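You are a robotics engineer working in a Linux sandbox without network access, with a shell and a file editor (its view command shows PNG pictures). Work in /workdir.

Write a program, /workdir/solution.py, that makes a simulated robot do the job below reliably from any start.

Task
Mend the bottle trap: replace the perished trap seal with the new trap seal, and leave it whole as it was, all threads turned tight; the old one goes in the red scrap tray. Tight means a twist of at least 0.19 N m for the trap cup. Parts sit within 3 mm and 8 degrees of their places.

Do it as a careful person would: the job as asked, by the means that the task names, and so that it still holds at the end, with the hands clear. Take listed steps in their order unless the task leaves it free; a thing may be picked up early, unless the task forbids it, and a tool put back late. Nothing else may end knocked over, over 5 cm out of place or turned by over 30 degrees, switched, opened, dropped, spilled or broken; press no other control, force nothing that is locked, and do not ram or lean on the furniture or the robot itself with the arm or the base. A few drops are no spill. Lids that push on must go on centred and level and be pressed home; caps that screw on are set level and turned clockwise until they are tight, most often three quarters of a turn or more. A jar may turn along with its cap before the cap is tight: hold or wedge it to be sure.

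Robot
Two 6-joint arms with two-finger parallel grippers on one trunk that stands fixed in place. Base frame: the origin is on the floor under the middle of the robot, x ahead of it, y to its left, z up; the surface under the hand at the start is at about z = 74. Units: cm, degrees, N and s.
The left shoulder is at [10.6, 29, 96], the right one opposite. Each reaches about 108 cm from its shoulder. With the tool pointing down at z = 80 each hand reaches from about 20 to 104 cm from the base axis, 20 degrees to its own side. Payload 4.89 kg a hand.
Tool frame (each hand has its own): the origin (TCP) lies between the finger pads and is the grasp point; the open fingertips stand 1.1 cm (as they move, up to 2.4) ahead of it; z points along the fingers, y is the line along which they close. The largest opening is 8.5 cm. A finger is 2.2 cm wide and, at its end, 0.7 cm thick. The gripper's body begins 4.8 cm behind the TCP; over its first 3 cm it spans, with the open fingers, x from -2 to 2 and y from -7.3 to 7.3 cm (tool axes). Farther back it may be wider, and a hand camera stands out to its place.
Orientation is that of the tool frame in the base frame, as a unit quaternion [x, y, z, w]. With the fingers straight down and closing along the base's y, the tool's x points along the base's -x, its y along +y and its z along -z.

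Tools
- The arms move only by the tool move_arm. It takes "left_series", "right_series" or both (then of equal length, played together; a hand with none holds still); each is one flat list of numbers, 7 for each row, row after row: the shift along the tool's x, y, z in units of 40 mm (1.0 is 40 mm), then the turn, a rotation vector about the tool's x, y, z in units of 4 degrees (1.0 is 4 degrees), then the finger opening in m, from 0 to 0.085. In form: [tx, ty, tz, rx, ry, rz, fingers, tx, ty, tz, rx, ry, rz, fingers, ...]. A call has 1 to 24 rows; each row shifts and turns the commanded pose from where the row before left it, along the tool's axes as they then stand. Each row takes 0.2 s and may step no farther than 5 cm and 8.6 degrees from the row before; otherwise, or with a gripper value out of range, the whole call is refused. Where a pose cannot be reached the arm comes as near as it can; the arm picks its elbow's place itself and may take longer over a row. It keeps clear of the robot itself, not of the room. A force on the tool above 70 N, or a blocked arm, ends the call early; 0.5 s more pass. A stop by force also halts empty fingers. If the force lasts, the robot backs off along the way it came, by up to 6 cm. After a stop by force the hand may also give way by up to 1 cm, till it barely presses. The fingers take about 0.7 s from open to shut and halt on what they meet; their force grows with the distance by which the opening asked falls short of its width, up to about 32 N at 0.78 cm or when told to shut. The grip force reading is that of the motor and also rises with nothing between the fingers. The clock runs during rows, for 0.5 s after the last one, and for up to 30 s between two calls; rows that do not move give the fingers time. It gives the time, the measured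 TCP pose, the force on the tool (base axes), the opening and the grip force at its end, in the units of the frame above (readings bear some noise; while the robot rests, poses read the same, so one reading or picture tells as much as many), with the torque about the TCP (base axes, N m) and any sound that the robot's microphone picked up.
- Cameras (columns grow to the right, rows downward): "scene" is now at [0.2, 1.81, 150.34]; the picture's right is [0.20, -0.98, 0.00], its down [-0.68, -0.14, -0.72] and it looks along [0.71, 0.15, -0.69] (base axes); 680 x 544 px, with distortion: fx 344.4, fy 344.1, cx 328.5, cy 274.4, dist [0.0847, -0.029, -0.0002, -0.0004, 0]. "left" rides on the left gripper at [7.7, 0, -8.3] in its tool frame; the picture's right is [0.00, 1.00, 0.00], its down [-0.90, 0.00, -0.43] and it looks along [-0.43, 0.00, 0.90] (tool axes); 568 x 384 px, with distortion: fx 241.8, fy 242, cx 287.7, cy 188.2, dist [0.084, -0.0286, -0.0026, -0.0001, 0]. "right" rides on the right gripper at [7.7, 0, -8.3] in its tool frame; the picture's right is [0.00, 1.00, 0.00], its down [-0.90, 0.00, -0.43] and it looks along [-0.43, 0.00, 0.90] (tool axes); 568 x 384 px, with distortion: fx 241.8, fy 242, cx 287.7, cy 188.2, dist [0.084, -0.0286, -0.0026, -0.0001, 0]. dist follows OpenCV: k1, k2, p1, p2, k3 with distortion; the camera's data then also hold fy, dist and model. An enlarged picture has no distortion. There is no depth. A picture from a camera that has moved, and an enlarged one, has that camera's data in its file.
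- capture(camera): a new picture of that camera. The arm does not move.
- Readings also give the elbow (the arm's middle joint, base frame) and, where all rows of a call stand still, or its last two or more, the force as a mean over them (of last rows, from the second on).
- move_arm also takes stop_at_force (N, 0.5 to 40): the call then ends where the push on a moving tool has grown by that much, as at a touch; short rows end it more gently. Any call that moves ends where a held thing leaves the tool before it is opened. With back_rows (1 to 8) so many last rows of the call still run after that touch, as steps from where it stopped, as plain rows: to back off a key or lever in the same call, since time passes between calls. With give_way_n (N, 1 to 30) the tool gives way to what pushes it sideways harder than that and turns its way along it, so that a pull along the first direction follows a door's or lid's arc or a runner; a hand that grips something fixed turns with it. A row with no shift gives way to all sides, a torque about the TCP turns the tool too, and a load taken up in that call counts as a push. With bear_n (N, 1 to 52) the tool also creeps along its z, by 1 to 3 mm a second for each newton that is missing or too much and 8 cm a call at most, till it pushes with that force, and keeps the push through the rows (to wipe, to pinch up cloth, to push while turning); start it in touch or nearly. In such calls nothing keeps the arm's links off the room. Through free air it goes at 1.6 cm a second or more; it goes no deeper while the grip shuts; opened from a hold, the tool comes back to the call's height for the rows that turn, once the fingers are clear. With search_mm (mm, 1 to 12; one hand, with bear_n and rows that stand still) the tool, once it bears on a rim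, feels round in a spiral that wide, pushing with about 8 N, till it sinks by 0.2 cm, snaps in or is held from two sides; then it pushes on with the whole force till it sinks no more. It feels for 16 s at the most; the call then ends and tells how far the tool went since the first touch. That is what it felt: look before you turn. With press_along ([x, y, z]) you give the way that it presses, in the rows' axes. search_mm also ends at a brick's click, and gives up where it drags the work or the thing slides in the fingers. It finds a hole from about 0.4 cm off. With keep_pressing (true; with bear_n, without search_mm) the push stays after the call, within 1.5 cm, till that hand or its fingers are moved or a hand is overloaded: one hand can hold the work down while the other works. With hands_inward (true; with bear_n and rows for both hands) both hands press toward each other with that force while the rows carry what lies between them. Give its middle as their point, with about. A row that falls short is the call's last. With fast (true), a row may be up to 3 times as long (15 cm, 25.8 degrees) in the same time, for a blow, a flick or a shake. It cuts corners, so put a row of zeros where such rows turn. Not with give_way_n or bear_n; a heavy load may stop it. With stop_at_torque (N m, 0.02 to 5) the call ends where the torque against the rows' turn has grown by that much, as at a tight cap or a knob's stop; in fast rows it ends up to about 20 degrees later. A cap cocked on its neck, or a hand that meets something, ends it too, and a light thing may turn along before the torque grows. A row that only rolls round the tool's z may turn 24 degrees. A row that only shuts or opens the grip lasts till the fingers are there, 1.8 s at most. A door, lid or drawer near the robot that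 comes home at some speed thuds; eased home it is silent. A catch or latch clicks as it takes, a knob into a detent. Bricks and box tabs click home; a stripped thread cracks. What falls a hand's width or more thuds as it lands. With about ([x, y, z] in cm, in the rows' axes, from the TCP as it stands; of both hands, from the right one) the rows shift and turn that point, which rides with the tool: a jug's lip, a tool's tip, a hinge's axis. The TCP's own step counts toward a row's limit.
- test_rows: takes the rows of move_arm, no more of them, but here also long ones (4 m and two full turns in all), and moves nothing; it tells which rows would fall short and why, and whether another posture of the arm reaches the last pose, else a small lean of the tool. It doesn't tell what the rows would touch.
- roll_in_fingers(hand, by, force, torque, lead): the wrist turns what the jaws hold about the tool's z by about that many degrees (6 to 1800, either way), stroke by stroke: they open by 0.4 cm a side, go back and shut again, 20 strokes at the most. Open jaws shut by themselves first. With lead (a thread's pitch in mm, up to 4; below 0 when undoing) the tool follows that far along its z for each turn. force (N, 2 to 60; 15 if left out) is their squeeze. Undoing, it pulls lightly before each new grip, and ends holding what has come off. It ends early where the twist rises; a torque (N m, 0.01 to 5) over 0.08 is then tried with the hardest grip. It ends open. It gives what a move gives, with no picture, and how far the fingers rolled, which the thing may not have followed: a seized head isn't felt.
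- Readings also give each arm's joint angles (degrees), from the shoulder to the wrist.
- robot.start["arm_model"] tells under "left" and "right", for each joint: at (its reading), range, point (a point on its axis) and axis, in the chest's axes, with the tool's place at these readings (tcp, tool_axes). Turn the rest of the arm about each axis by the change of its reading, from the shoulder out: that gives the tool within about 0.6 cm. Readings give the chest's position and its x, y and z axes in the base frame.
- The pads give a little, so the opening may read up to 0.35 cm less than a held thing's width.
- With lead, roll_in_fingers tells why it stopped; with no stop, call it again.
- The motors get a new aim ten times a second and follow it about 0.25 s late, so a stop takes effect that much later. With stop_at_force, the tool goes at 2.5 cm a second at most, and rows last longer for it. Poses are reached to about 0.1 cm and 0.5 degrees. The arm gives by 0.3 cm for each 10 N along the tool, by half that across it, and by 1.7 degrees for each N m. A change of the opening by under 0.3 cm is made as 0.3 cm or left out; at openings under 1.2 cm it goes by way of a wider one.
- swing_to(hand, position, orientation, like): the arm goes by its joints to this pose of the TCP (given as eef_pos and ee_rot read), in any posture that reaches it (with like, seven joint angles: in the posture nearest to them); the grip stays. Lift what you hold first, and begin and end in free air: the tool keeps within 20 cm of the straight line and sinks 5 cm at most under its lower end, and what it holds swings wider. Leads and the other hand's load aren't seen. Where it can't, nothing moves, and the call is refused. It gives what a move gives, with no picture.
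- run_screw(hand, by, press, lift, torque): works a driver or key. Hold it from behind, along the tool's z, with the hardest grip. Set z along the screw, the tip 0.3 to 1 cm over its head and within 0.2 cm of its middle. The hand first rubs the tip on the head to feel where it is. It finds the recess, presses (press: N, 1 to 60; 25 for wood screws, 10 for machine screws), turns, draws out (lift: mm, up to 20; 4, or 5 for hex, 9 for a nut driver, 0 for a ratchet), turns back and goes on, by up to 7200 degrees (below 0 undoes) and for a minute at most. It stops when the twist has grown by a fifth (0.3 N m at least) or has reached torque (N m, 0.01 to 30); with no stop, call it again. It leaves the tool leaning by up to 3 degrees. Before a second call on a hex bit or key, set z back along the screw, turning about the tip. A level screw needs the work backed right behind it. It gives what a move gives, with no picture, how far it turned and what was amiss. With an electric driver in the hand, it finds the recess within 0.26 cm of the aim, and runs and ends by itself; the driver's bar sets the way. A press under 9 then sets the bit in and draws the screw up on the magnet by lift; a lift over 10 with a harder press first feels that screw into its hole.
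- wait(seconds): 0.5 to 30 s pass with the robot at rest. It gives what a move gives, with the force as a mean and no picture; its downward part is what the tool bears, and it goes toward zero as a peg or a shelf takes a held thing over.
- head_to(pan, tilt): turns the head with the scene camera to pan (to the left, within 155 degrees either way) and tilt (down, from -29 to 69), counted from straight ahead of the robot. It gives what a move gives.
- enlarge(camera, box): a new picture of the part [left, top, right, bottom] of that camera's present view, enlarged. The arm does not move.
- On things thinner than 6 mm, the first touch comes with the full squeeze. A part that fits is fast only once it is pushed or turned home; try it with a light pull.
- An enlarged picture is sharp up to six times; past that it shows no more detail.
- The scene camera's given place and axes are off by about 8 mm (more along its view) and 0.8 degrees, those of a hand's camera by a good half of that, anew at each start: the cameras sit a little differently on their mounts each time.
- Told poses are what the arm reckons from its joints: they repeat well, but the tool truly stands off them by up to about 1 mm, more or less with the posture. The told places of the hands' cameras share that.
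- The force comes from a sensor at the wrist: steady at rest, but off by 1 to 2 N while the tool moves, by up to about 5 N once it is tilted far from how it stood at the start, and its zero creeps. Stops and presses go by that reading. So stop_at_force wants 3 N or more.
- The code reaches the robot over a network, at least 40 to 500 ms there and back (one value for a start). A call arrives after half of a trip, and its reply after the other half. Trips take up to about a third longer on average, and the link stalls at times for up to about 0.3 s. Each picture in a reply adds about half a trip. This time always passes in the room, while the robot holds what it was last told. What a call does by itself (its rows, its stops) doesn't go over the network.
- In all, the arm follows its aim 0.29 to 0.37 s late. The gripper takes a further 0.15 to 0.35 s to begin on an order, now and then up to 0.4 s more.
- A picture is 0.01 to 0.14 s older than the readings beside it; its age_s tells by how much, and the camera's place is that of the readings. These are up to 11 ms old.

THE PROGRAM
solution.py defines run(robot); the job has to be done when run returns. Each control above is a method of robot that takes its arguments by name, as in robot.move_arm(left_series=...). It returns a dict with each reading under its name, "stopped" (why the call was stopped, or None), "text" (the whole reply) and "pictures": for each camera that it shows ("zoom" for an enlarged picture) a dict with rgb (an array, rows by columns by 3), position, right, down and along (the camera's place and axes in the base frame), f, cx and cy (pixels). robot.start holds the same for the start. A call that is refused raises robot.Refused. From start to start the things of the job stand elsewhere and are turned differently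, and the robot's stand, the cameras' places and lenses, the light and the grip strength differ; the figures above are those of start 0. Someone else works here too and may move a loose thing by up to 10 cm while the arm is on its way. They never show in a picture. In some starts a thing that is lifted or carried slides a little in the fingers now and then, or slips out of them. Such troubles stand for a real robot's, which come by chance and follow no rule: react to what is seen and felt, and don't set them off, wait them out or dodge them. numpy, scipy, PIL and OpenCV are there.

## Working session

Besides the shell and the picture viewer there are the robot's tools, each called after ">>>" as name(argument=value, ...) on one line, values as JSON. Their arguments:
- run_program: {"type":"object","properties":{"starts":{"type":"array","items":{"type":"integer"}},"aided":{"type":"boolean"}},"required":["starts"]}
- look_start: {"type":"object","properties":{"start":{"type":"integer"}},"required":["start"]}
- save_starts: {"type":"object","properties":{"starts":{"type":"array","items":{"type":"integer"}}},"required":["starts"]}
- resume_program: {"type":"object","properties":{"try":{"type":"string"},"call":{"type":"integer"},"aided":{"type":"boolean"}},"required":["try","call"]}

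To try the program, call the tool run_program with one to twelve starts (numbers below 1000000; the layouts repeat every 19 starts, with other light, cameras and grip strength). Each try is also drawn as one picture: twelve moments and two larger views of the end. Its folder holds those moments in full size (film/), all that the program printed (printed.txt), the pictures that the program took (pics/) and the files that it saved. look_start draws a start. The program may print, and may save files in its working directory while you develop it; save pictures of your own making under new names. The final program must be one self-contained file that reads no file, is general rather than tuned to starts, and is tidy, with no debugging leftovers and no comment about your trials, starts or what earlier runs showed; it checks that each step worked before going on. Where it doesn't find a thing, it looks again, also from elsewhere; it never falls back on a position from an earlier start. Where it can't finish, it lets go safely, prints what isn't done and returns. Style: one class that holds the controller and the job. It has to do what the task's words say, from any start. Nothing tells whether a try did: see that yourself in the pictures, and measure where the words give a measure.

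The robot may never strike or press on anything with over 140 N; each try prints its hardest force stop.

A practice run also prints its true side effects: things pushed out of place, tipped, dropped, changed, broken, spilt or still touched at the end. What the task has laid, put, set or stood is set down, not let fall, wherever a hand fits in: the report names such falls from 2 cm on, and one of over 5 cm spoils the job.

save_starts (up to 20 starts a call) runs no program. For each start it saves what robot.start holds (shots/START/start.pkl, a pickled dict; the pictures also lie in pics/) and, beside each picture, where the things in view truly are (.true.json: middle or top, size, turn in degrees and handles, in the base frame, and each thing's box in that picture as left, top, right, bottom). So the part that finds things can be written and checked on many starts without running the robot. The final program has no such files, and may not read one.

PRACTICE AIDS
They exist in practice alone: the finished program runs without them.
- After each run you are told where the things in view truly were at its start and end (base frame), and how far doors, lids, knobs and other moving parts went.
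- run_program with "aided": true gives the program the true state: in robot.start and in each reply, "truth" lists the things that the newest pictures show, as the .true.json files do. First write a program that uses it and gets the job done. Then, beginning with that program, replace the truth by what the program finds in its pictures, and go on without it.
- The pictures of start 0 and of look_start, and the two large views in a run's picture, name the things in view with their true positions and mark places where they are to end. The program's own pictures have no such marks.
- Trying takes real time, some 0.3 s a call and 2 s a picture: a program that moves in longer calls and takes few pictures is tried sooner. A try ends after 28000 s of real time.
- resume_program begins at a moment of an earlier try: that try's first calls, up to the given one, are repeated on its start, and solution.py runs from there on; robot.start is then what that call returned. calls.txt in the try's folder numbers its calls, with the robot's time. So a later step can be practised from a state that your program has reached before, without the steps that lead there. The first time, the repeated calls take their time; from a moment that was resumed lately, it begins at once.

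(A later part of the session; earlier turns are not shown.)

View /workdir/work/t.png

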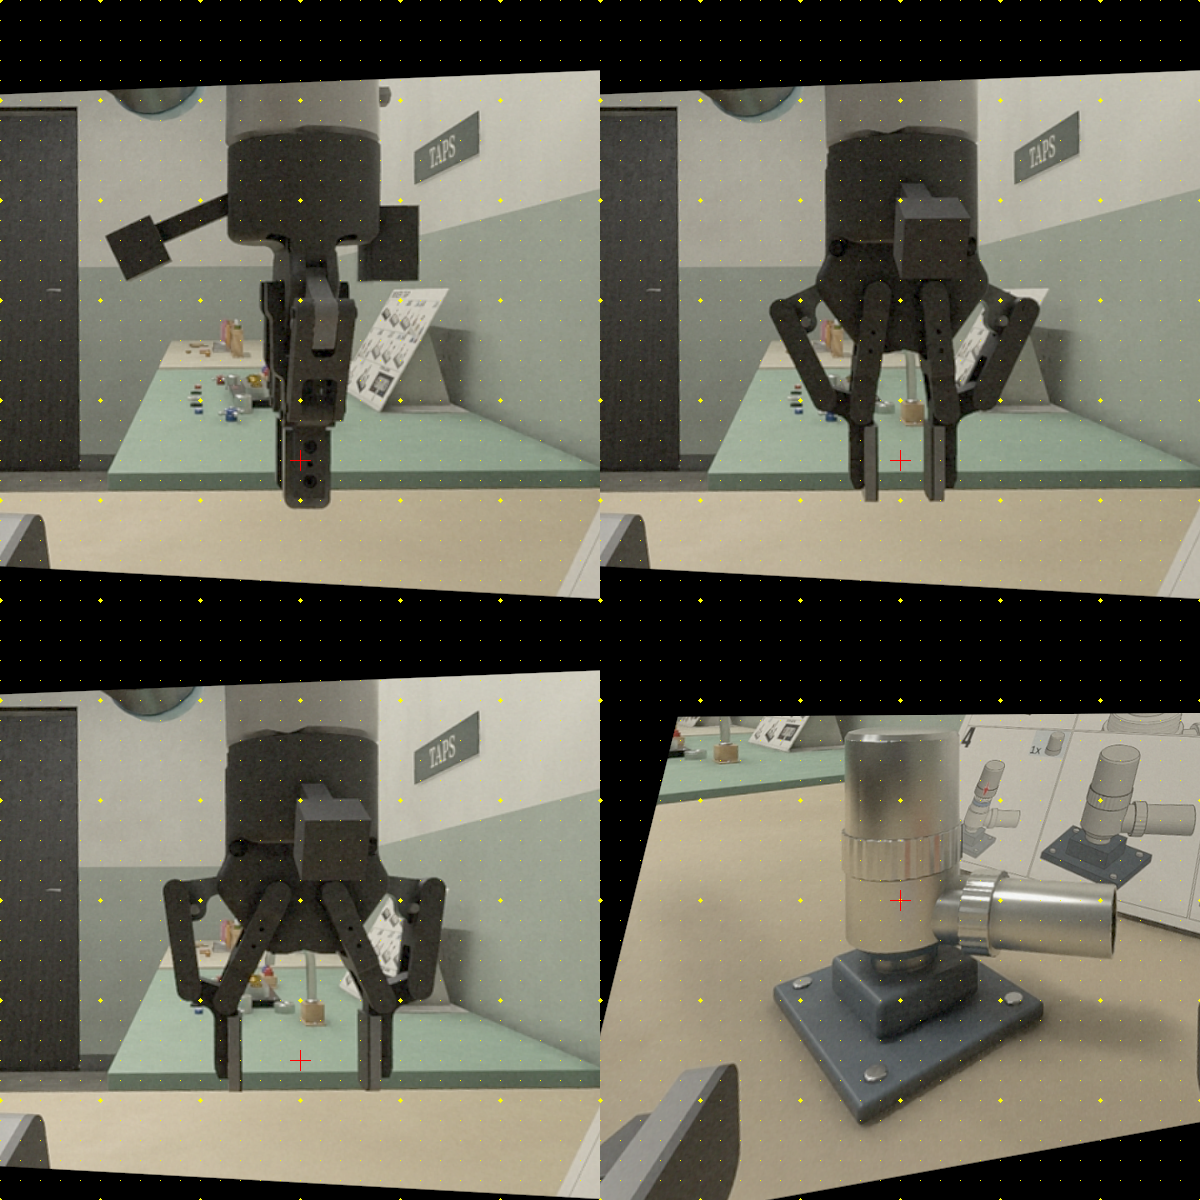

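```bash
cd /workdir; cat > work/core.py <<'EOF'
import numpy as np, cv2, pickle
from scipy.spatial.transform import Rotation


class Halt(Exception):
    pass


class Core:
    def __init__(self, robot, hand):
        self.robot = robot
        self.state = robot.start
        self.hand = hand
        self.log = False
        self.take_pose()
        self.opening = min(8.5, self.width())

    def reading(self, name):
        return np.array(self.state[f"{self.hand}_{name}"], float)

    def width(self):
        return float(self.reading("width"))

    @staticmethod
    def rotation(yaw, lean=(0.0, 0.0)):
        tilt = Rotation.from_rotvec([lean[1], -lean[0], 0.0], degrees=True)
        return (tilt * Rotation.from_euler("yz", [180.0, yaw], degrees=True)).as_matrix()

    def take_pose(self):
        axes = Rotation.from_quat(self.reading("ee_rot")).as_matrix()
        side = np.linalg.norm(axes[:2, 2])
        self.pos = self.reading("eef_pos")
        self.lean = axes[:2, 2] / max(side, 1e-9) * np.degrees(np.arctan2(side, -axes[2, 2]))
        flat = self.rotation(0.0, self.lean).T @ axes
        yaw = -np.degrees(np.arctan2(flat[1, 0], flat[0, 0]))
        known = getattr(self, "yaw", 0.0)
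        self.yaw = known + (yaw - known + 180.0) % 360.0 - 180.0

    def play(self, poses, **options):
        for first in range(0, len(poses), 24):
            begin, rows = self.pos, []
            for pos, yaw, lean, opening in poses[first:first + 24]:
                axes = self.rotation(self.yaw, self.lean)
                turn = Rotation.from_matrix(axes.T @ self.rotation(yaw, lean)).as_rotvec(degrees=True)
                rows += [*(axes.T @ (pos - self.pos) / 4.0), *(turn / 4.0), opening / 100.0]
                self.pos, self.yaw, self.lean, self.opening = np.array(pos, float), yaw, np.array(lean, float), opening
            self.state = self.robot.move_arm(**{f"{self.hand}_series": [round(float(v), 6) for v in rows]}, **options)
            stop = self.state["stopped"]
            if self.log or (stop and 'as much as' not in stop): self.show()
            if stop:
                planned = self.pos, self.yaw, self.lean
                self.take_pose()
                if "row's line" in stop and np.linalg.norm((planned[0] - begin)[:2]) < 1e-6:
                    self.pos[:2], self.lean = planned[0][:2], planned[2]
                if 'limit' in stop or 'blocked' in stop: raise Halt(stop)
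                return stop
        return None

    def show(self, tag=''):
        l = self.state; h = self.hand
        print('  ', tag, 't', l['t'], 'p', l[h+'_eef_pos'], 'cmd', np.round(self.pos,2), 'yaw %.1f' % self.yaw, 'F', l[h+'_force'], 'Tz', l[h+'_torque'][2], 'w', l[h+'_width'], l[h+'_finger_force'], (l['stopped'] or '')[10:200], l.get('heard',''))

    def line(self, pos=None, yaw=None, lean=None, step=4.0, turn=8.0):
        pos = self.pos if pos is None else np.array(pos, float)
        yaw = self.yaw if yaw is None else yaw
        lean = self.lean if lean is None else np.array(lean, float)
        angle = np.hypot(yaw - self.yaw, np.linalg.norm(lean - self.lean))
        count = max(1, int(np.ceil(max(np.linalg.norm(pos - self.pos) / step, angle / turn))))
        return [(self.pos + k * (pos - self.pos), self.yaw + k * (yaw - self.yaw), self.lean + k * (lean - self.lean), self.opening)
                for k in np.arange(1, count + 1) / count]

    def move(self, pos=None, yaw=None, lean=None, step=4.0, turn=8.0, **options):
        return self.play(self.line(pos, yaw, lean, step, turn), **options)

    def to_height(self, z, **options):
        return self.move([*self.pos[:2], z], **options)

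    def fingers(self, opening):
        self.play([(self.pos, self.yaw, self.lean, opening)])
        return self.width()

    def truth(self, name):
        for cam in (self.hand, 'scene'):
            for t in self.robot.capture(camera=cam)['truth']:
                if name in t['name'] and 'centre' in t: return np.array(t['centre']), t['tilt'], t['yaw']
        return None
EOF
cat > work/b.sh <<'EOF'
#!/bin/bash
cat /workdir/work/core.py /workdir/work/$1.py > /workdir/solution.py
EOF
cat > work/a1.py <<'EOF'
def run(robot):
    C = np.array([t['centre'] for t in robot.start['truth'] if t['name']=='trap cup'][0][:2])
    o = Core(robot, 'right'); o.move([42,-50,112], 0, (0,0))
    d = Core(robot, 'left'); d.state = o.state
    d.move([*C, 96], 0, (0,0))
    d.move([*C, 85.6], -90, step=2); d.fingers(0); d.show('grip')
    turned = 0
    for k in range(8):
        d.log = True
        d.move(d.pos+[0,0,0.15], 90, turn=20)
        turned += 180
        if turned >= 900:
            if not d.to_height(d.pos[2]+1.0, step=0.3, stop_at_force=6): break
        d.log = False
        d.fingers(6.6); d.move(None, -90, turn=20); d.fingers(0)
    print('turned', turned, d.truth('cup'))
    d.log = False
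    if d.to_height(95.5, step=1.5): return
    print(d.pos, d.truth('cup'))
    P = C+[-14, 12]
    if d.move([*P, 95.5], 0): return
    d.to_height(81); print(d.pos, d.truth('cup'))
    d.to_height(77, step=0.4, stop_at_force=4); d.fingers(7.5); d.to_height(93)
    d.move([*C, 93]); d.fingers(5.5); d.to_height(86.5); d.fingers(3.0); d.show('sieve')
    if d.to_height(91.5, step=1.5): return
    Q = C+[-2, 17]
    if d.move([*Q, 91.5]): return
    d.to_height(79); print(d.pos, d.truth('sieve'))
    d.to_height(76, step=0.4, stop_at_force=4); d.fingers(6); d.to_height(93)
    d.move([*C, 93])
    print('ready', d.truth('cup'), d.truth('sieve'), d.truth('perished'), d.truth('new'))
EOF
work/b.sh a1
```

```text
(no output)
```

>>> run_program(starts=[2,5,7,13], aided=true)

```text
start 2: the program ran to its end; ended at 87 s after 52 calls; force stops 0; side effects: none; picture: runs/021_start2/film.png
truly, at the start (base frame, cm): new trap seal middle [55.0, -7.4, 74.4], turned -87.0 degrees; trap cup middle [63.5, 10.0, 84.7], turned -90.0 degrees; red scrap tray top [66.5, -17.0, 74.4], turned -90.0 degrees; scrap tray middle [66.5, -17.0, 75.2], turned -90.0 degrees
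truly, at the end (base frame, cm): new trap seal middle [55.0, -7.4, 74.4], turned -87.0 degrees; hair sieve middle [61.6, 26.9, 75.9], turned -90.0 degrees; trap cup middle [49.5, 22.0, 77.3], turned -179.0 degrees; perished trap seal middle [63.5, 9.9, 83.2], turned -90.0 degrees; red scrap tray top [66.5, -17.0, 74.4], turned -90.0 degrees; leaflet middle [87.9, 12.5, 87.3], turned -79.0 degrees; scrap tray middle [66.5, -17.0, 75.2], turned -90.0 degrees
   grip t 9.6 p [63.55, 10.04, 85.56] cmd [63.5 10.  85.6] yaw -90.0 F [2.8, -0.7, 0.0] Tz 0.0 w 5.41 28.3  
    t 12.0 p [63.56, 10.09, 85.71] cmd [63.5  10.   85.75] yaw 90.0 F [3.2, 1.9, 0.1] Tz -0.04 w 5.41 28.3  
    t 20.4 p [63.55, 10.11, 85.91] cmd [63.5 10.  85.9] yaw 90.0 F [2.9, 2.3, 0.2] Tz -0.04 w 5.41 28.6  
    t 28.5 p [63.55, 10.13, 86.06] cmd [63.5  10.   86.05] yaw 90.0 F [2.8, 2.8, -0.6] Tz -0.04 w 5.41 28.6  
    t 37.1 p [63.54, 10.14, 86.24] cmd [63.5 10.  86.2] yaw 90.0 F [2.0, 2.8, 0.1] Tz -0.04 w 5.41 28.4  
    t 45.5 p [63.56, 10.08, 86.44] cmd [63.5  10.   86.35] yaw 90.0 F [2.7, 2.7, 0.0] Tz -0.04 w 5.41 28.7  
    t 46.7 p [63.56, 10.08, 86.44] cmd [63.5  10.   87.35] yaw 90.0 F [-0.2, 0.3, 0.2] Tz -0.02 w 5.41 28.7  row 3 (left hand): the force on the tool changed by as much as was asked; the commanded pose now lies on the row's line, as far along as the tool got 
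    t 55.0 p [63.51, 10.06, 86.6] cmd [63.5  10.   86.59] yaw 90.0 F [1.2, 1.8, 0.3] Tz -0.01 w 5.41 28.5  
    t 56.4 p [63.5, 10.05, 87.66] cmd [63.5  10.   87.59] yaw 90.0 F [-0.6, 0.3, -1.3] Tz -0.01 w 5.41 28.3  
turned 1080 (array([63.5, 10. , 86.7]), 0, -89.0)
[63.5 10.  95.5] (array([63.4, 10. , 94.6]), 0, -89.0)
[49.5 22.  81. ] (array([49.4, 22. , 80.2]), 0, -179.0)
   sieve t 75.7 p [63.47, 9.93, 86.56] cmd [63.5 10.  86.5] yaw 0.1 F [-0.7, 0.2, 0.2] Tz -0.01 w 3.87 28.5  
[61.5 27.  79. ] (array([61.6, 26.9, 78.1]), 0, -90.0)
ready (array([49.5, 22. , 77.3]), 0, -179.0) (array([61.6, 26.9, 75.9]), 0, -90.0) (array([63.5,  9.9, 83.2]), 0, -90.0) (array([55. , -7.4, 74.4]), 0, -87.0)

start 5: the program ran to its end; ended at 124 s after 57 calls; force stops 0; side effects: none; picture: runs/021_start5/film.png
truly, at the start (base frame, cm): new trap seal middle [72.7, -1.3, 74.4], turned 137.0 degrees; trap cup middle [63.5, 10.0, 84.7], turned -90.0 degrees; red scrap tray top [66.5, -17.0, 74.4], turned -90.0 degrees; scrap tray middle [66.5, -17.0, 75.2], turned -90.0 degrees
truly, at the end (base frame, cm): new trap seal middle [72.7, -1.3, 74.4], turned 137.0 degrees; hair sieve middle [61.5, 26.9, 75.9], turned -90.0 degrees; trap cup middle [49.4, 22.0, 77.3], turned -12.0 degrees; perished trap seal middle [63.5, 9.9, 83.2], turned -90.0 degrees; red scrap tray top [66.5, -17.0, 74.4], turned -90.0 degrees; leaflet middle [93.5, 18.0, 87.3], turned -94.0 degrees; scrap tray middle [66.5, -17.0, 75.2], turned -90.0 degrees
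   grip t 12.7 p [63.48, 10.05, 85.62] cmd [63.5 10.  85.6] yaw -90.0 F [-1.1, 2.8, 3.1] Tz -0.03 w 5.4 21.3  
    t 15.5 p [63.53, 10.08, 85.72] cmd [63.5  10.   85.75] yaw 90.0 F [-0.1, 2.2, 1.4] Tz -0.07 w 5.28 20.9  
    t 25.4 p [63.49, 10.01, 85.91] cmd [63.5 10.  85.9] yaw 90.0 F [-0.4, 2.8, 1.1] Tz -0.05 w 5.28 22.1  
    t 35.4 p [63.52, 9.99, 86.08] cmd [63.5  10.   86.05] yaw 90.0 F [-0.1, -0.6, 0.3] Tz -0.03 w 5.28 21.3  
    t 46.3 p [63.52, 9.99, 86.22] cmd [63.5 10.  86.2] yaw 90.0 F [0.1, -0.3, -0.8] Tz 0.03 w 5.28 22.2  
    t 57.0 p [63.52, 10.0, 86.46] cmd [63.5  10.   86.35] yaw 90.0 F [0.3, -0.5, 0.0] Tz -0.07 w 5.28 21.9  
    t 58.5 p [63.52, 10.0, 86.46] cmd [63.5  10.   87.35] yaw 90.0 F [-0.2, -0.5, -0.6] Tz -0.01 w 5.28 22.0  row 3 (left hand): the force on the tool changed by as much as was asked; the commanded pose now lies on the row's line, as far along as the tool got 
    t 69.0 p [63.51, 10.0, 86.59] cmd [63.5  10.   86.61] yaw 90.0 F [-0.5, -0.5, -1.4] Tz -0.01 w 5.28 21.8  
    t 70.5 p [63.51, 10.0, 86.59] cmd [63.5  10.   87.61] yaw 90.0 F [-1.0, -0.1, 0.2] Tz -0.01 w 5.28 22.0  row 3 (left hand): the force on the tool changed by as much as was asked; the commanded pose now lies on the row's line, as far along as the tool got 
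    t 80.9 p [63.52, 10.0, 86.72] cmd [63.5  10.   86.74] yaw 90.0 F [-0.8, 2.1, -1.5] Tz -0.02 w 5.28 22.1  
    t 82.8 p [63.49, 10.02, 87.68] cmd [63.5  10.   87.74] yaw 90.0 F [-0.6, 0.0, -1.7] Tz -0.04 w 5.28 21.5  
turned 1260 (array([63.5, 10. , 86.8]), 0, 78.0)
[63.5 10.  95.5] (array([63.5,  9.9, 94.6]), 0, 78.0)
[49.5 22.  81. ] (array([49.4, 22. , 80.1]), 0, -12.0)
   sieve t 106.3 p [63.41, 9.92, 86.52] cmd [63.5 10.  86.5] yaw 0.2 F [-0.2, -0.7, 0.4] Tz 0.0 w 3.89 21.3  
[61.5 27.  79. ] (array([61.5, 26.9, 78. ]), 0, -90.0)
ready (array([49.4, 22. , 77.3]), 0, -12.0) (array([61.5, 26.9, 75.9]), 0, -90.0) (array([63.5,  9.9, 83.2]), 0, -90.0) (array([72.7, -1.3, 74.4]), 0, 137.0)

start 7: the program ran to its end; ended at 96 s after 52 calls; force stops 0; side effects: none; picture: runs/021_start7/film.png
truly, at the start (base frame, cm): new trap seal middle [48.5, -1.4, 74.4], turned 109.0 degrees; trap cup middle [58.5, 0.0, 84.7], turned -90.0 degrees; red scrap tray top [61.5, -27.0, 74.4], turned -90.0 degrees; scrap tray middle [61.5, -27.0, 75.2], turned -90.0 degrees; leaflet middle [81.4, -13.5, 87.3], turned -96.0 degrees
truly, at the end (base frame, cm): new trap seal middle [48.5, -1.4, 74.4], turned 109.0 degrees; hair sieve middle [56.5, 17.1, 75.9], turned -90.0 degrees; trap cup middle [44.5, 12.0, 77.3], turned -178.0 degrees; perished trap seal middle [58.5, 0.0, 83.2], turned -90.0 degrees; red scrap tray top [61.5, -27.0, 74.4], turned -90.0 degrees; leaflet middle [81.4, -13.5, 87.3], turned -96.0 degrees; scrap tray middle [61.5, -27.0, 75.2], turned -90.0 degrees
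   grip t 9.9 p [58.52, -0.05, 85.57] cmd [58.5  0.  85.6] yaw -90.0 F [0.2, 0.5, 0.7] Tz 0.03 w 5.39 27.1  
    t 12.6 p [58.51, 0.09, 85.72] cmd [58.5   0.   85.75] yaw 90.0 F [0.7, 3.5, 2.1] Tz -0.03 w 5.39 26.8  
    t 21.6 p [58.53, 0.08, 85.88] cmd [58.5  0.  85.9] yaw 90.0 F [0.4, 3.9, 1.5] Tz -0.04 w 5.39 26.3  
    t 30.6 p [58.52, 0.06, 86.06] cmd [58.5   0.   86.05] yaw 90.0 F [1.1, 3.7, 0.4] Tz -0.05 w 5.39 26.5  
    t 39.6 p [58.53, 0.06, 86.21] cmd [58.5  0.  86.2] yaw 90.0 F [1.2, 3.1, 0.5] Tz -0.06 w 5.39 26.5  
    t 48.5 p [58.51, 0.08, 86.39] cmd [58.5   0.   86.35] yaw 90.0 F [0.7, 3.8, 1.0] Tz -0.05 w 5.39 26.8  
    t 49.8 p [58.51, 0.08, 86.39] cmd [58.5   0.   87.35] yaw 90.0 F [0.6, 0.6, 0.0] Tz 0.04 w 5.39 26.8  row 3 (left hand): the force on the tool changed by as much as was asked; the commanded pose now lies on the row's line, as far along as the tool got 
    t 59.1 p [58.51, 0.06, 86.6] cmd [58.5   0.   86.54] yaw 90.0 F [0.6, 2.2, -0.6] Tz 0.02 w 5.39 26.6  
    t 60.8 p [58.55, -0.02, 87.62] cmd [58.5   0.   87.54] yaw 90.0 F [0.0, 0.1, -0.9] Tz 0.0 w 5.39 25.8  
turned 1080 (array([58.5, -0.1, 86.7]), 0, -88.0)
[58.5  0.  95.5] (array([58.5, -0.1, 94.7]), 0, -88.0)
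[44.5 12.  81. ] (array([44.5, 12. , 80.2]), 0, -178.0)
   sieve t 81.5 p [58.54, 0.07, 86.5] cmd [58.5  0.  86.5] yaw -0.3 F [0.2, 0.3, 0.2] Tz 0.01 w 3.89 26.0  
[56.5 17.  79. ] (array([56.4, 17.1, 78. ]), 0, -90.0)
ready (array([44.5, 12. , 77.3]), 0, -178.0) (array([56.5, 17.1, 75.9]), 0, -90.0) (array([58.5,  0. , 83.2]), 0, -90.0) (array([48.5, -1.4, 74.4]), 0, 109.0)

start 13: the program ran to its end; ended at 99 s after 57 calls; force stops 0; side effects: none; picture: runs/021_start13/film.png
truly, at the start (base frame, cm): new trap seal middle [63.3, -6.3, 74.4], turned 149.0 degrees; trap cup middle [73.5, 5.0, 84.7], turned -90.0 degrees; red scrap tray top [76.5, -22.0, 74.4], turned -90.0 degrees
truly, at the end (base frame, cm): new trap seal middle [63.3, -6.3, 74.4], turned 149.0 degrees; hair sieve middle [71.6, 21.9, 75.9], turned -90.0 degrees; trap cup middle [59.4, 16.9, 77.3], turned 0.0 degrees; perished trap seal middle [73.5, 4.9, 83.2], turned -90.0 degrees; red scrap tray top [76.5, -22.0, 74.4], turned -90.0 degrees; leaflet middle [99.9, -1.1, 87.3], turned -77.0 degrees; scrap tray middle [76.5, -22.0, 75.2], turned -90.0 degrees
   grip t 10.7 p [73.52, 5.01, 85.62] cmd [73.5  5.  85.6] yaw -90.0 F [3.2, -1.1, 2.1] Tz 0.0 w 5.4 31.8  
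    t 13.2 p [73.53, 5.03, 85.78] cmd [73.5   5.   85.75] yaw 90.0 F [1.1, -0.2, 1.1] Tz -0.06 w 5.4 31.1  
    t 21.7 p [73.51, 5.01, 85.88] cmd [73.5  5.  85.9] yaw 90.0 F [-0.1, 0.1, 0.4] Tz -0.05 w 5.4 31.2  
    t 30.2 p [73.53, 5.03, 86.07] cmd [73.5   5.   86.05] yaw 90.0 F [3.0, -0.9, -1.4] Tz -0.05 w 5.4 31.7  
    t 38.6 p [73.54, 5.05, 86.22] cmd [73.5  5.  86.2] yaw 90.0 F [0.4, -0.4, 0.0] Tz -0.04 w 5.4 31.2  
    t 47.3 p [73.53, 5.01, 86.46] cmd [73.5   5.   86.35] yaw 90.0 F [0.1, -0.1, 0.8] Tz -0.05 w 5.4 31.8  
    t 48.4 p [73.53, 5.01, 86.46] cmd [73.5   5.   87.35] yaw 90.0 F [0.5, 0.0, 0.2] Tz -0.02 w 5.4 31.2  row 3 (left hand): the force on the tool changed by as much as was asked; the commanded pose now lies on the row's line, as far along as the tool got 
    t 57.0 p [73.53, 5.0, 86.64] cmd [73.5   5.   86.61] yaw 90.0 F [0.9, 0.1, 0.4] Tz -0.05 w 5.4 30.9  
    t 58.2 p [73.53, 5.0, 86.64] cmd [73.5   5.   87.61] yaw 90.0 F [0.9, 0.1, -1.0] Tz -0.01 w 5.4 31.8  row 3 (left hand): the force on the tool changed by as much as was asked; the commanded pose now lies on the row's line, as far along as the tool got 
    t 66.8 p [73.51, 5.03, 86.85] cmd [73.5   5.   86.79] yaw 90.0 F [-0.1, -0.4, 0.5] Tz 0.0 w 5.4 31.3  
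    t 68.4 p [73.5, 5.05, 87.83] cmd [73.5   5.   87.79] yaw 90.0 F [0.2, -0.5, -1.3] Tz -0.01 w 5.4 31.6  
turned 1260 (array([73.5,  5. , 86.8]), 0, 89.0)
[73.5  5.  95.5] (array([73.5,  5. , 94.5]), 0, 89.0)
[59.5 17.  81. ] (array([59.4, 16.9, 80. ]), 0, 0.0)
   sieve t 86.5 p [73.34, 4.91, 86.54] cmd [73.5  5.  86.5] yaw 0.5 F [-0.3, 0.1, 2.6] Tz 0.0 w 3.88 28.4  
[71.5 22.  79. ] (array([71.6, 21.9, 78. ]), 0, -90.0)
ready (array([59.4, 16.9, 77.3]), 0, 0.0) (array([71.6, 21.9, 75.9]), 0, -90.0) (array([73.5,  4.9, 83.2]), 0, -90.0) (array([63.3, -6.3, 74.4]), 0, 149.0)
```

```bash
cd /workdir/work; ls; cat b.sh; cat core.py; cat a1.py
```

```text
a1.py
b.sh
core.py
e1.py
e10.py
e2.py
e3.py
e4.py
e5.py
e6.py
e7.py
e8.py
e9.py
g1.py
g2.py
lib.py
off.py
ov0.png
ov1.png
ov2.png
ov3.png
overview.py
t.png
tile.py
#!/bin/bash
cat /workdir/work/core.py /workdir/work/$1.py > /workdir/solution.py
import numpy as np, cv2, pickle
from scipy.spatial.transform import Rotation


class Halt(Exception):
    pass


class Core:
    def __init__(self, robot, hand):
        self.robot = robot
        self.state = robot.start
        self.hand = hand
        self.log = False
        self.take_pose()
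        self.opening = min(8.5, self.width())

    def reading(self, name):
        return np.array(self.state[f"{self.hand}_{name}"], float)

    def width(self):
        return float(self.reading("width"))

    @staticmethod
    def rotation(yaw, lean=(0.0, 0.0)):
        tilt = Rotation.from_rotvec([lean[1], -lean[0], 0.0], degrees=True)
        return (tilt * Rotation.from_euler("yz", [180.0, yaw], degrees=True)).as_matrix()

    def take_pose(self):
        axes = Rotation.from_quat(self.reading("ee_rot")).as_matrix()
        side = np.linalg.norm(axes[:2, 2])
        self.pos = self.reading("eef_pos")
        self.lean = axes[:2, 2] / max(side, 1e-9) * np.degrees(np.arctan2(side, -axes[2, 2]))
        flat = self.rotation(0.0, self.lean).T @ axes
        yaw = -np.degrees(np.arctan2(flat[1, 0], flat[0, 0]))
        known = getattr(self, "yaw", 0.0)
        self.yaw = known + (yaw - known + 180.0) % 360.0 - 180.0

    def play(self, poses, **options):
        for first in range(0, len(poses), 24):
            begin, rows = self.pos, []
            for pos, yaw, lean, opening in poses[first:first + 24]:
                axes = self.rotation(self.yaw, self.lean)
                turn = Rotation.from_matrix(axes.T @ self.rotation(yaw, lean)).as_rotvec(degrees=True)
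                rows += [*(axes.T @ (pos - self.pos) / 4.0), *(turn / 4.0), opening / 100.0]
                self.pos, self.yaw, self.lean, self.opening = np.array(pos, float), yaw, np.array(lean, float), opening
            self.state = self.robot.move_arm(**{f"{self.hand}_series": [round(float(v), 6) for v in rows]}, **options)
            stop = self.state["stopped"]
            if self.log or (stop and 'as much as' not in stop): self.show()
            if stop:
                planned = self.pos, self.yaw, self.lean
                self.take_pose()
                if "row's line" in stop and np.linalg.norm((planned[0] - begin)[:2]) < 1e-6:
                    self.pos[:2], self.lean = planned[0][:2], planned[2]
                if 'limit' in stop or 'blocked' in stop: raise Halt(stop)
                return stop
        return None

    def show(self, tag=''):
        l = self.state; h = self.hand
        print('  ', tag, 't', l['t'], 'p', l[h+'_eef_pos'], 'cmd', np.round(self.pos,2), 'yaw %.1f' % self.yaw, 'F', l[h+'_force'], 'Tz', l[h+'_torque'][2], 'w', l[h+'_width'], l[h+'_finger_force'], (l['stopped'] or '')[10:200], l.get('heard',''))

    def line(self, pos=None, yaw=None, lean=None, step=4.0, turn=8.0):
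        pos = self.pos if pos is None else np.array(pos, float)
        yaw = self.yaw if yaw is None else yaw
        lean = self.lean if lean is None else np.array(lean, float)
        angle = np.hypot(yaw - self.yaw, np.linalg.norm(lean - self.lean))
        count = max(1, int(np.ceil(max(np.linalg.norm(pos - self.pos) / step, angle / turn))))
        return [(self.pos + k * (pos - self.pos), self.yaw + k * (yaw - self.yaw), self.lean + k * (lean - self.lean), self.opening)
                for k in np.arange(1, count + 1) / count]

    def move(self, pos=None, yaw=None, lean=None, step=4.0, turn=8.0, **options):
        return self.play(self.line(pos, yaw, lean, step, turn), **options)

    def to_height(self, z, **options):
        return self.move([*self.pos[:2], z], **options)

    def fingers(self, opening):
        self.play([(self.pos, self.yaw, self.lean, opening)])
        return self.width()

    def truth(self, name):
        for cam in (self.hand, 'scene'):
            for t in self.robot.capture(camera=cam)['truth']:
                if name in t['name'] and 'centre' in t: return np.array(t['centre']), t['tilt'], t['yaw']
        return None
def run(robot):
    C = np.array([t['centre'] for t in robot.start['truth'] if t['name']=='trap cup'][0][:2])
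    o = Core(robot, 'right'); o.move([42,-50,112], 0, (0,0))
    d = Core(robot, 'left'); d.state = o.state
    d.move([*C, 96], 0, (0,0))
    d.move([*C, 85.6], -90, step=2); d.fingers(0); d.show('grip')
    turned = 0
    for k in range(8):
        d.log = True
        d.move(d.pos+[0,0,0.15], 90, turn=20)
        turned += 180
        if turned >= 900:
            if not d.to_height(d.pos[2]+1.0, step=0.3, stop_at_force=6): break
        d.log = False
        d.fingers(6.6); d.move(None, -90, turn=20); d.fingers(0)
    print('turned', turned, d.truth('cup'))
    d.log = False
    if d.to_height(95.5, step=1.5): return
    print(d.pos, d.truth('cup'))
    P = C+[-14, 12]
    if d.move([*P, 95.5], 0): return
    d.to_height(81); print(d.pos, d.truth('cup'))
    d.to_height(77, step=0.4, stop_at_force=4); d.fingers(7.5); d.to_height(93)
    d.move([*C, 93]); d.fingers(5.5); d.to_height(86.5); d.fingers(3.0); d.show('sieve')
    if d.to_height(91.5, step=1.5): return
    Q = C+[-2, 17]
    if d.move([*Q, 91.5]): return
    d.to_height(79); print(d.pos, d.truth('sieve'))
    d.to_height(76, step=0.4, stop_at_force=4); d.fingers(6); d.to_height(93)
    d.move([*C, 93])
    print('ready', d.truth('cup'), d.truth('sieve'), d.truth('perished'), d.truth('new'))
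```

```bash
cd /workdir/work; cat off.py; cat lib.py; cat tile.py; ls ../runs; cat ../runs/021_start2/printed.txt | tail -50; cat ../runs/021_start2/calls.txt | tail -20
```

```text
import json, glob, os, numpy as np, cv2
from PIL import Image
def load(path):
    p = json.load(open(path.replace('.png','.json')))
    p = {k:(np.array(v) if isinstance(v,list) else v) for k,v in p.items()}
    p['rgb'] = np.array(Image.open(path).convert('RGB'))
    return p
def ray(p, uv):
    x=(uv[0]-p['cx'])/p['f']; y=(uv[1]-p['cy'])/p.get('fy',p['f'])
    if 'dist' in p:
        x,y = cv2.undistortPoints(np.array([[[x,y]]]), np.eye(3), p['dist'])[0,0]
    d = p['right']*x+p['down']*y+p['along']; return d/np.linalg.norm(d)
def onz(p, uv, z):
    d = ray(p,uv); return p['position']+d*(z-p['position'][2])/d[2]
def proj(p,P):
    d=np.array(P,float)-p['position']; z=d@p['along']; x=d@p['right']/z; y=d@p['down']/z
    if 'dist' in p:
        k=p['dist']; r2=x*x+y*y; m=1+k[0]*r2+k[1]*r2*r2
        x,y=x*m+2*k[2]*x*y+k[3]*(r2+2*x*x), y*m+k[2]*(r2+2*y*y)+2*k[3]*x*y
    return np.stack([p['cx']+p['f']*x,p['cy']+p.get('fy',p['f'])*y],-1)
def top(p, c, z, half=12, s=20):
    g=(np.arange(int(2*half*s))+0.5)/s-half
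    X,Y=np.meshgrid(-g,-g,indexing='ij')
    uv=proj(p,np.stack([c[0]+X,c[1]+Y,np.full_like(X,z)],-1)).astype(np.float32)
    return cv2.remap(p['rgb'],uv[...,0],uv[...,1],cv2.INTER_LINEAR)
import numpy as np, cv2, pickle
from scipy.spatial.transform import Rotation as Rot
DOWN = np.diag([-1.0, 1.0, -1.0])
def down(yaw=0.0, pitch=0.0):
    return Rot.from_euler('z', yaw, degrees=True).as_matrix() @ DOWN @ Rot.from_euler('y', pitch, degrees=True).as_matrix()
class Dev:
    def __init__(s, robot, hand='left'):
        s.r = robot; s.quiet = False; s.h = hand; s.last = robot.start
        s.grip = {h: min(0.085, robot.start[h+'_width']/100) for h in ('left','right')}
    def pos(s): return np.array(s.last[s.h+'_eef_pos'], float)
    def rot(s): return Rot.from_quat(s.last[s.h+'_ee_rot']).as_matrix()
    def show(s, tag=''):
        l = s.last; h = s.h
        R = s.rot(); yaw = np.degrees(np.arctan2(-R[1,0], -R[0,0]))
        if not s.quiet or l['stopped']: print(tag, 'p', l[h+'_eef_pos'], 'yaw %.1f' % yaw, 'F', l[h+'_force'], 'Tz', l[h+'_torque'][2], 'w', l[h+'_width'], l[h+'_finger_force'], 'stop', (l['stopped'] or '')[28:70])
        extra = [x[:200] for x in l['text'].split('\n') if not x.startswith(('t:','left_','right_','chest','head pan','left joints','right joints','stopped','stops so'))]
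        if extra: print('     ', extra)
    def call(s, name, tag='', **k):
        r = getattr(s.r, name)(**k)
        if s.h+'_eef_pos' in r:
            s.last = r; s.show(tag or name)
            if r['stopped'] and ('limit' in r['stopped'] or 'blocked' in r['stopped']): raise RuntimeError(r['stopped'])
        return r
    def rows(s, p, R, g, step=4.0, turn=8.0):
        p0, R0 = s.pos(), s.rot()
        rv = Rot.from_matrix(R0.T @ R).as_rotvec()
        n = max(1, int(np.ceil(max(np.linalg.norm(p-p0)/step, np.degrees(np.linalg.norm(rv))/turn))))
        out = []
        for i in range(n):
            Ri = R0 @ Rot.from_rotvec(rv*i/n).as_matrix()
            out.append(list(Ri.T @ (p-p0)/n/4) + list(np.degrees(rv)/n/4) + [g])
        return out
    def go(s, p=None, R=None, g=None, step=4.0, turn=8.0, tag='go', **k):
        p = s.pos() if p is None else np.array(p, float)
        R = s.rot() if R is None else R
        if g is not None: s.grip[s.h] = g
        rows = s.rows(p, R, s.grip[s.h], step, turn)
        for i in range(0, len(rows), 24):
            r = s.call('move_arm', tag, **{s.h+'_series': [float(x) for row in rows[i:i+24] for x in row]}, **k)
            if r['stopped']: break
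        return r
    def raw(s, rows, tag='raw', **k):
        s.grip[s.h] = rows[-1][6]
        return s.call('move_arm', tag, **{s.h+'_series': [float(x) for row in rows for x in row]}, **k)
    def fingers(s, g, n=1):
        return s.raw([[0,0,0,0,0,0,g]]*n, 'fingers')
    def project(s, pic, P):
        d = np.array(P, float) - pic['position']
        z = d @ pic['along']; x, y = d @ pic['right']/z, d @ pic['down']/z
        k = pic.get('dist')
        if k is not None:
            r2 = x*x+y*y; m = 1+k[0]*r2+k[1]*r2*r2
            x, y = x*m+2*k[2]*x*y+k[3]*(r2+2*x*x), y*m+k[2]*(r2+2*y*y)+2*k[3]*x*y
        return np.array([pic['cx']+pic['f']*x, pic['cy']+pic.get('fy',pic['f'])*y])
    def zoom(s, cam, P, half):
        pic = s.r.capture(camera=cam)['pictures'][cam]
        u, v = s.project(pic, P); H, W = pic['rgb'].shape[:2]
        hw = half*W/H
        u = np.clip(u, hw, W-hw); v = np.clip(v, half, H-half)
        return s.r.enlarge(camera=cam, box=[int(u-hw), int(v-half), int(u+hw), int(v+half)])
    def truth(s, r=None):
        for t in (r or s.last).get('truth', []):
            if not any(k in t['name'] for k in ('tray','leaflet')): print('   truth', t['name'], t['centre'], t['size'], t['yaw'], t['tilt'], t['foot_top_z'])
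def look_rot(cam_pos, target, roll_up=(0,0,1)):
    """tool pose so that hand camera at cam_pos looks at target, camera above the tool."""
    a = np.array(target,float)-cam_pos; a/=np.linalg.norm(a)
    up = np.array(roll_up,float); dn = -(up - a*(up@a)); dn/=np.linalg.norm(dn)
    rt = np.cross(dn, a)
    Cb = np.column_stack([rt, dn, a]); Ct = np.array([[0,-0.902,-0.431],[1,0,0],[0,-0.431,0.902]])
    R = Rot.from_matrix(Cb @ Ct.T).as_matrix()
    return np.array(cam_pos)-R@np.array([7.7,0,-8.3]), R

def T(robot, name, cam='left'):
    return [(t['centre'], t['tilt'], t['yaw']) for t in robot.capture(camera=cam)['truth'] if name in t['name']]
import sys, numpy as np
from PIL import Image
out=sys.argv[1]; cols=int(sys.argv[2]); fs=sys.argv[3:]
ims=[Image.open(f).convert('RGB') for f in fs]
W=max(i.width for i in ims); H=max(i.height for i in ims)
rows=(len(ims)+cols-1)//cols
T=Image.new('RGB',(W*cols,H*rows))
for k,i in enumerate(ims): T.paste(i,((k%cols)*W,(k//cols)*H))
if T.width>1800: T=T.resize((1800,int(T.height*1800/T.width)),Image.LANCZOS)
T.save(out)
002_start0
003_start1
004_start1
005_start1
006_start1
007_start1
008_start1
009_start1
010_start1
011_start1
012_start1
013_start1
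014_start2
015_start13
015_start2
016_start1
017_start1
018_start1
019_start2
020_start2
021_start13
021_start2
021_start5
021_start7
   grip t 9.6 p [63.55, 10.04, 85.56] cmd [63.5 10.  85.6] yaw -90.0 F [2.8, -0.7, 0.0] Tz 0.0 w 5.41 28.3  
    t 12.0 p [63.56, 10.09, 85.71] cmd [63.5  10.   85.75] yaw 90.0 F [3.2, 1.9, 0.1] Tz -0.04 w 5.41 28.3  
    t 20.4 p [63.55, 10.11, 85.91] cmd [63.5 10.  85.9] yaw 90.0 F [2.9, 2.3, 0.2] Tz -0.04 w 5.41 28.6  
    t 28.5 p [63.55, 10.13, 86.06] cmd [63.5  10.   86.05] yaw 90.0 F [2.8, 2.8, -0.6] Tz -0.04 w 5.41 28.6  
    t 37.1 p [63.54, 10.14, 86.24] cmd [63.5 10.  86.2] yaw 90.0 F [2.0, 2.8, 0.1] Tz -0.04 w 5.41 28.4  
    t 45.5 p [63.56, 10.08, 86.44] cmd [63.5  10.   86.35] yaw 90.0 F [2.7, 2.7, 0.0] Tz -0.04 w 5.41 28.7  
    t 46.7 p [63.56, 10.08, 86.44] cmd [63.5  10.   87.35] yaw 90.0 F [-0.2, 0.3, 0.2] Tz -0.02 w 5.41 28.7  row 3 (left hand): the force on the tool changed by as much as was asked; the commanded pose now lies on the row's line, as far along as the tool got 
    t 55.0 p [63.51, 10.06, 86.6] cmd [63.5  10.   86.59] yaw 90.0 F [1.2, 1.8, 0.3] Tz -0.01 w 5.41 28.5  
    t 56.4 p [63.5, 10.05, 87.66] cmd [63.5  10.   87.59] yaw 90.0 F [-0.6, 0.3, -1.3] Tz -0.01 w 5.41 28.3  
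turned 1080 (array([63.5, 10. , 86.7]), 0, -89.0)
[63.5 10.  95.5] (array([63.4, 10. , 94.6]), 0, -89.0)
[49.5 22.  81. ] (array([49.4, 22. , 80.2]), 0, -179.0)
   sieve t 75.7 p [63.47, 9.93, 86.56] cmd [63.5 10.  86.5] yaw 0.1 F [-0.7, 0.2, 0.2] Tz -0.01 w 3.87 28.5  
[61.5 27.  79. ] (array([61.6, 26.9, 78.1]), 0, -90.0)
ready (array([49.5, 22. , 77.3]), 0, -179.0) (array([61.6, 26.9, 75.9]), 0, -90.0) (array([63.5,  9.9, 83.2]), 0, -90.0) (array([55. , -7.4, 74.4]), 0, -87.0)
33 63.1 s capture
34 65.5 s move_arm
35 66.8 s move_arm
36 68.2 s move_arm
37 70.7 s move_arm
38 72.8 s move_arm
39 73.8 s move_arm
40 75.7 s move_arm
41 77.1 s move_arm
42 78.8 s move_arm
43 80.2 s move_arm
44 80.3 s capture
45 82.5 s move_arm
46 83.7 s move_arm
47 85.3 s move_arm
48 87.0 s move_arm
49 87.0 s capture
50 87.1 s capture
51 87.2 s capture
52 87.3 s capture
```

```bash
cd /workdir/work; cat > x1.py <<'EOF'
def run(robot):
    d = Core(robot, 'left'); d.opening = 6.0
    C = np.round(d.pos[:2]*2)/2
    d.move([*C, 93], 0, (0,0))
    for g, steps, fast in [(2.5,(4,4),False),(2.5,(8,),True),(3.0,(4,4),False),(2.0,(4,4),False),(2.5,(4,4),False),(2.5,(8,),True)]:
        d.fingers(6); d.move([*C, 85.05], step=3); w0 = d.fingers(g)
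        z = d.pos[2]+np.cumsum(steps)
        st = d.play([(np.array([*C, h]), 0, d.lean, g) for h in z], **({'fast':True} if fast else {}))
        t = d.truth('perished')
        print(g, steps, 'w0', w0, 'w', d.width(), d.reading('finger_force'), 'ring-tcp', np.round(t[0]-d.pos,2), t[1:], st)
        robot.wait(seconds=4)
        t = d.truth('perished'); print('    after wait', np.round(t[0]-d.pos,2), t[1:])
        if t[0][2] < 86:
            if abs(t[0][2]-83.2) < 0.2: continue
            break
        off = t[0]-d.pos
        d.move(np.array([*C, 86.45])-off, step=2); d.fingers(6); t = d.truth('perished'); print('    back', t)
        if abs(t[0][2]-83.2) > 0.2: break
EOF
./b.sh x1
```

```text
(no output)
```

>>> resume_program(try="021_start2", call=52, aided=true)

```text
start 2: the program ran to its end; ended at 112 s after 21 calls; force stops 0; side effects: none; picture: runs/022_start2/film.png
truly, at the start (base frame, cm): new trap seal middle [55.0, -7.4, 74.4], turned -87.0 degrees; trap cup middle [63.5, 10.0, 84.7], turned -90.0 degrees; red scrap tray top [66.5, -17.0, 74.4], turned -90.0 degrees; scrap tray middle [66.5, -17.0, 75.2], turned -90.0 degrees
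truly, at the end (base frame, cm): new trap seal middle [55.0, -7.4, 74.4], turned -87.0 degrees; hair sieve middle [61.6, 26.9, 75.9], turned -90.0 degrees; trap cup middle [49.5, 22.0, 77.3], turned -179.0 degrees; perished trap seal middle [63.5, 10.0, 83.4], turned -89.0 degrees; red scrap tray top [66.5, -17.0, 74.4], turned -90.0 degrees; leaflet middle [87.9, 12.5, 87.3], turned -79.0 degrees; scrap tray middle [66.5, -17.0, 75.2], turned -90.0 degrees
2.5 (4, 4) w0 4.67 w 2.85 7.5 ring-tcp [-0.1   0.   -2.35] (0, -90.0) None
    after wait [-0.1   0.   -2.35] (0, -90.0)
    back (array([63.5, 10. , 83.2]), 0, -90.0)
2.5 (8,) w0 4.67 w 2.8 8.1 ring-tcp [-0.1   0.   -2.25] (1, -90.0) None
    after wait [-0.1   0.   -2.25] (1, -90.0)
    back (array([63.5, 10. , 83.9]), 12, -90.0)
```

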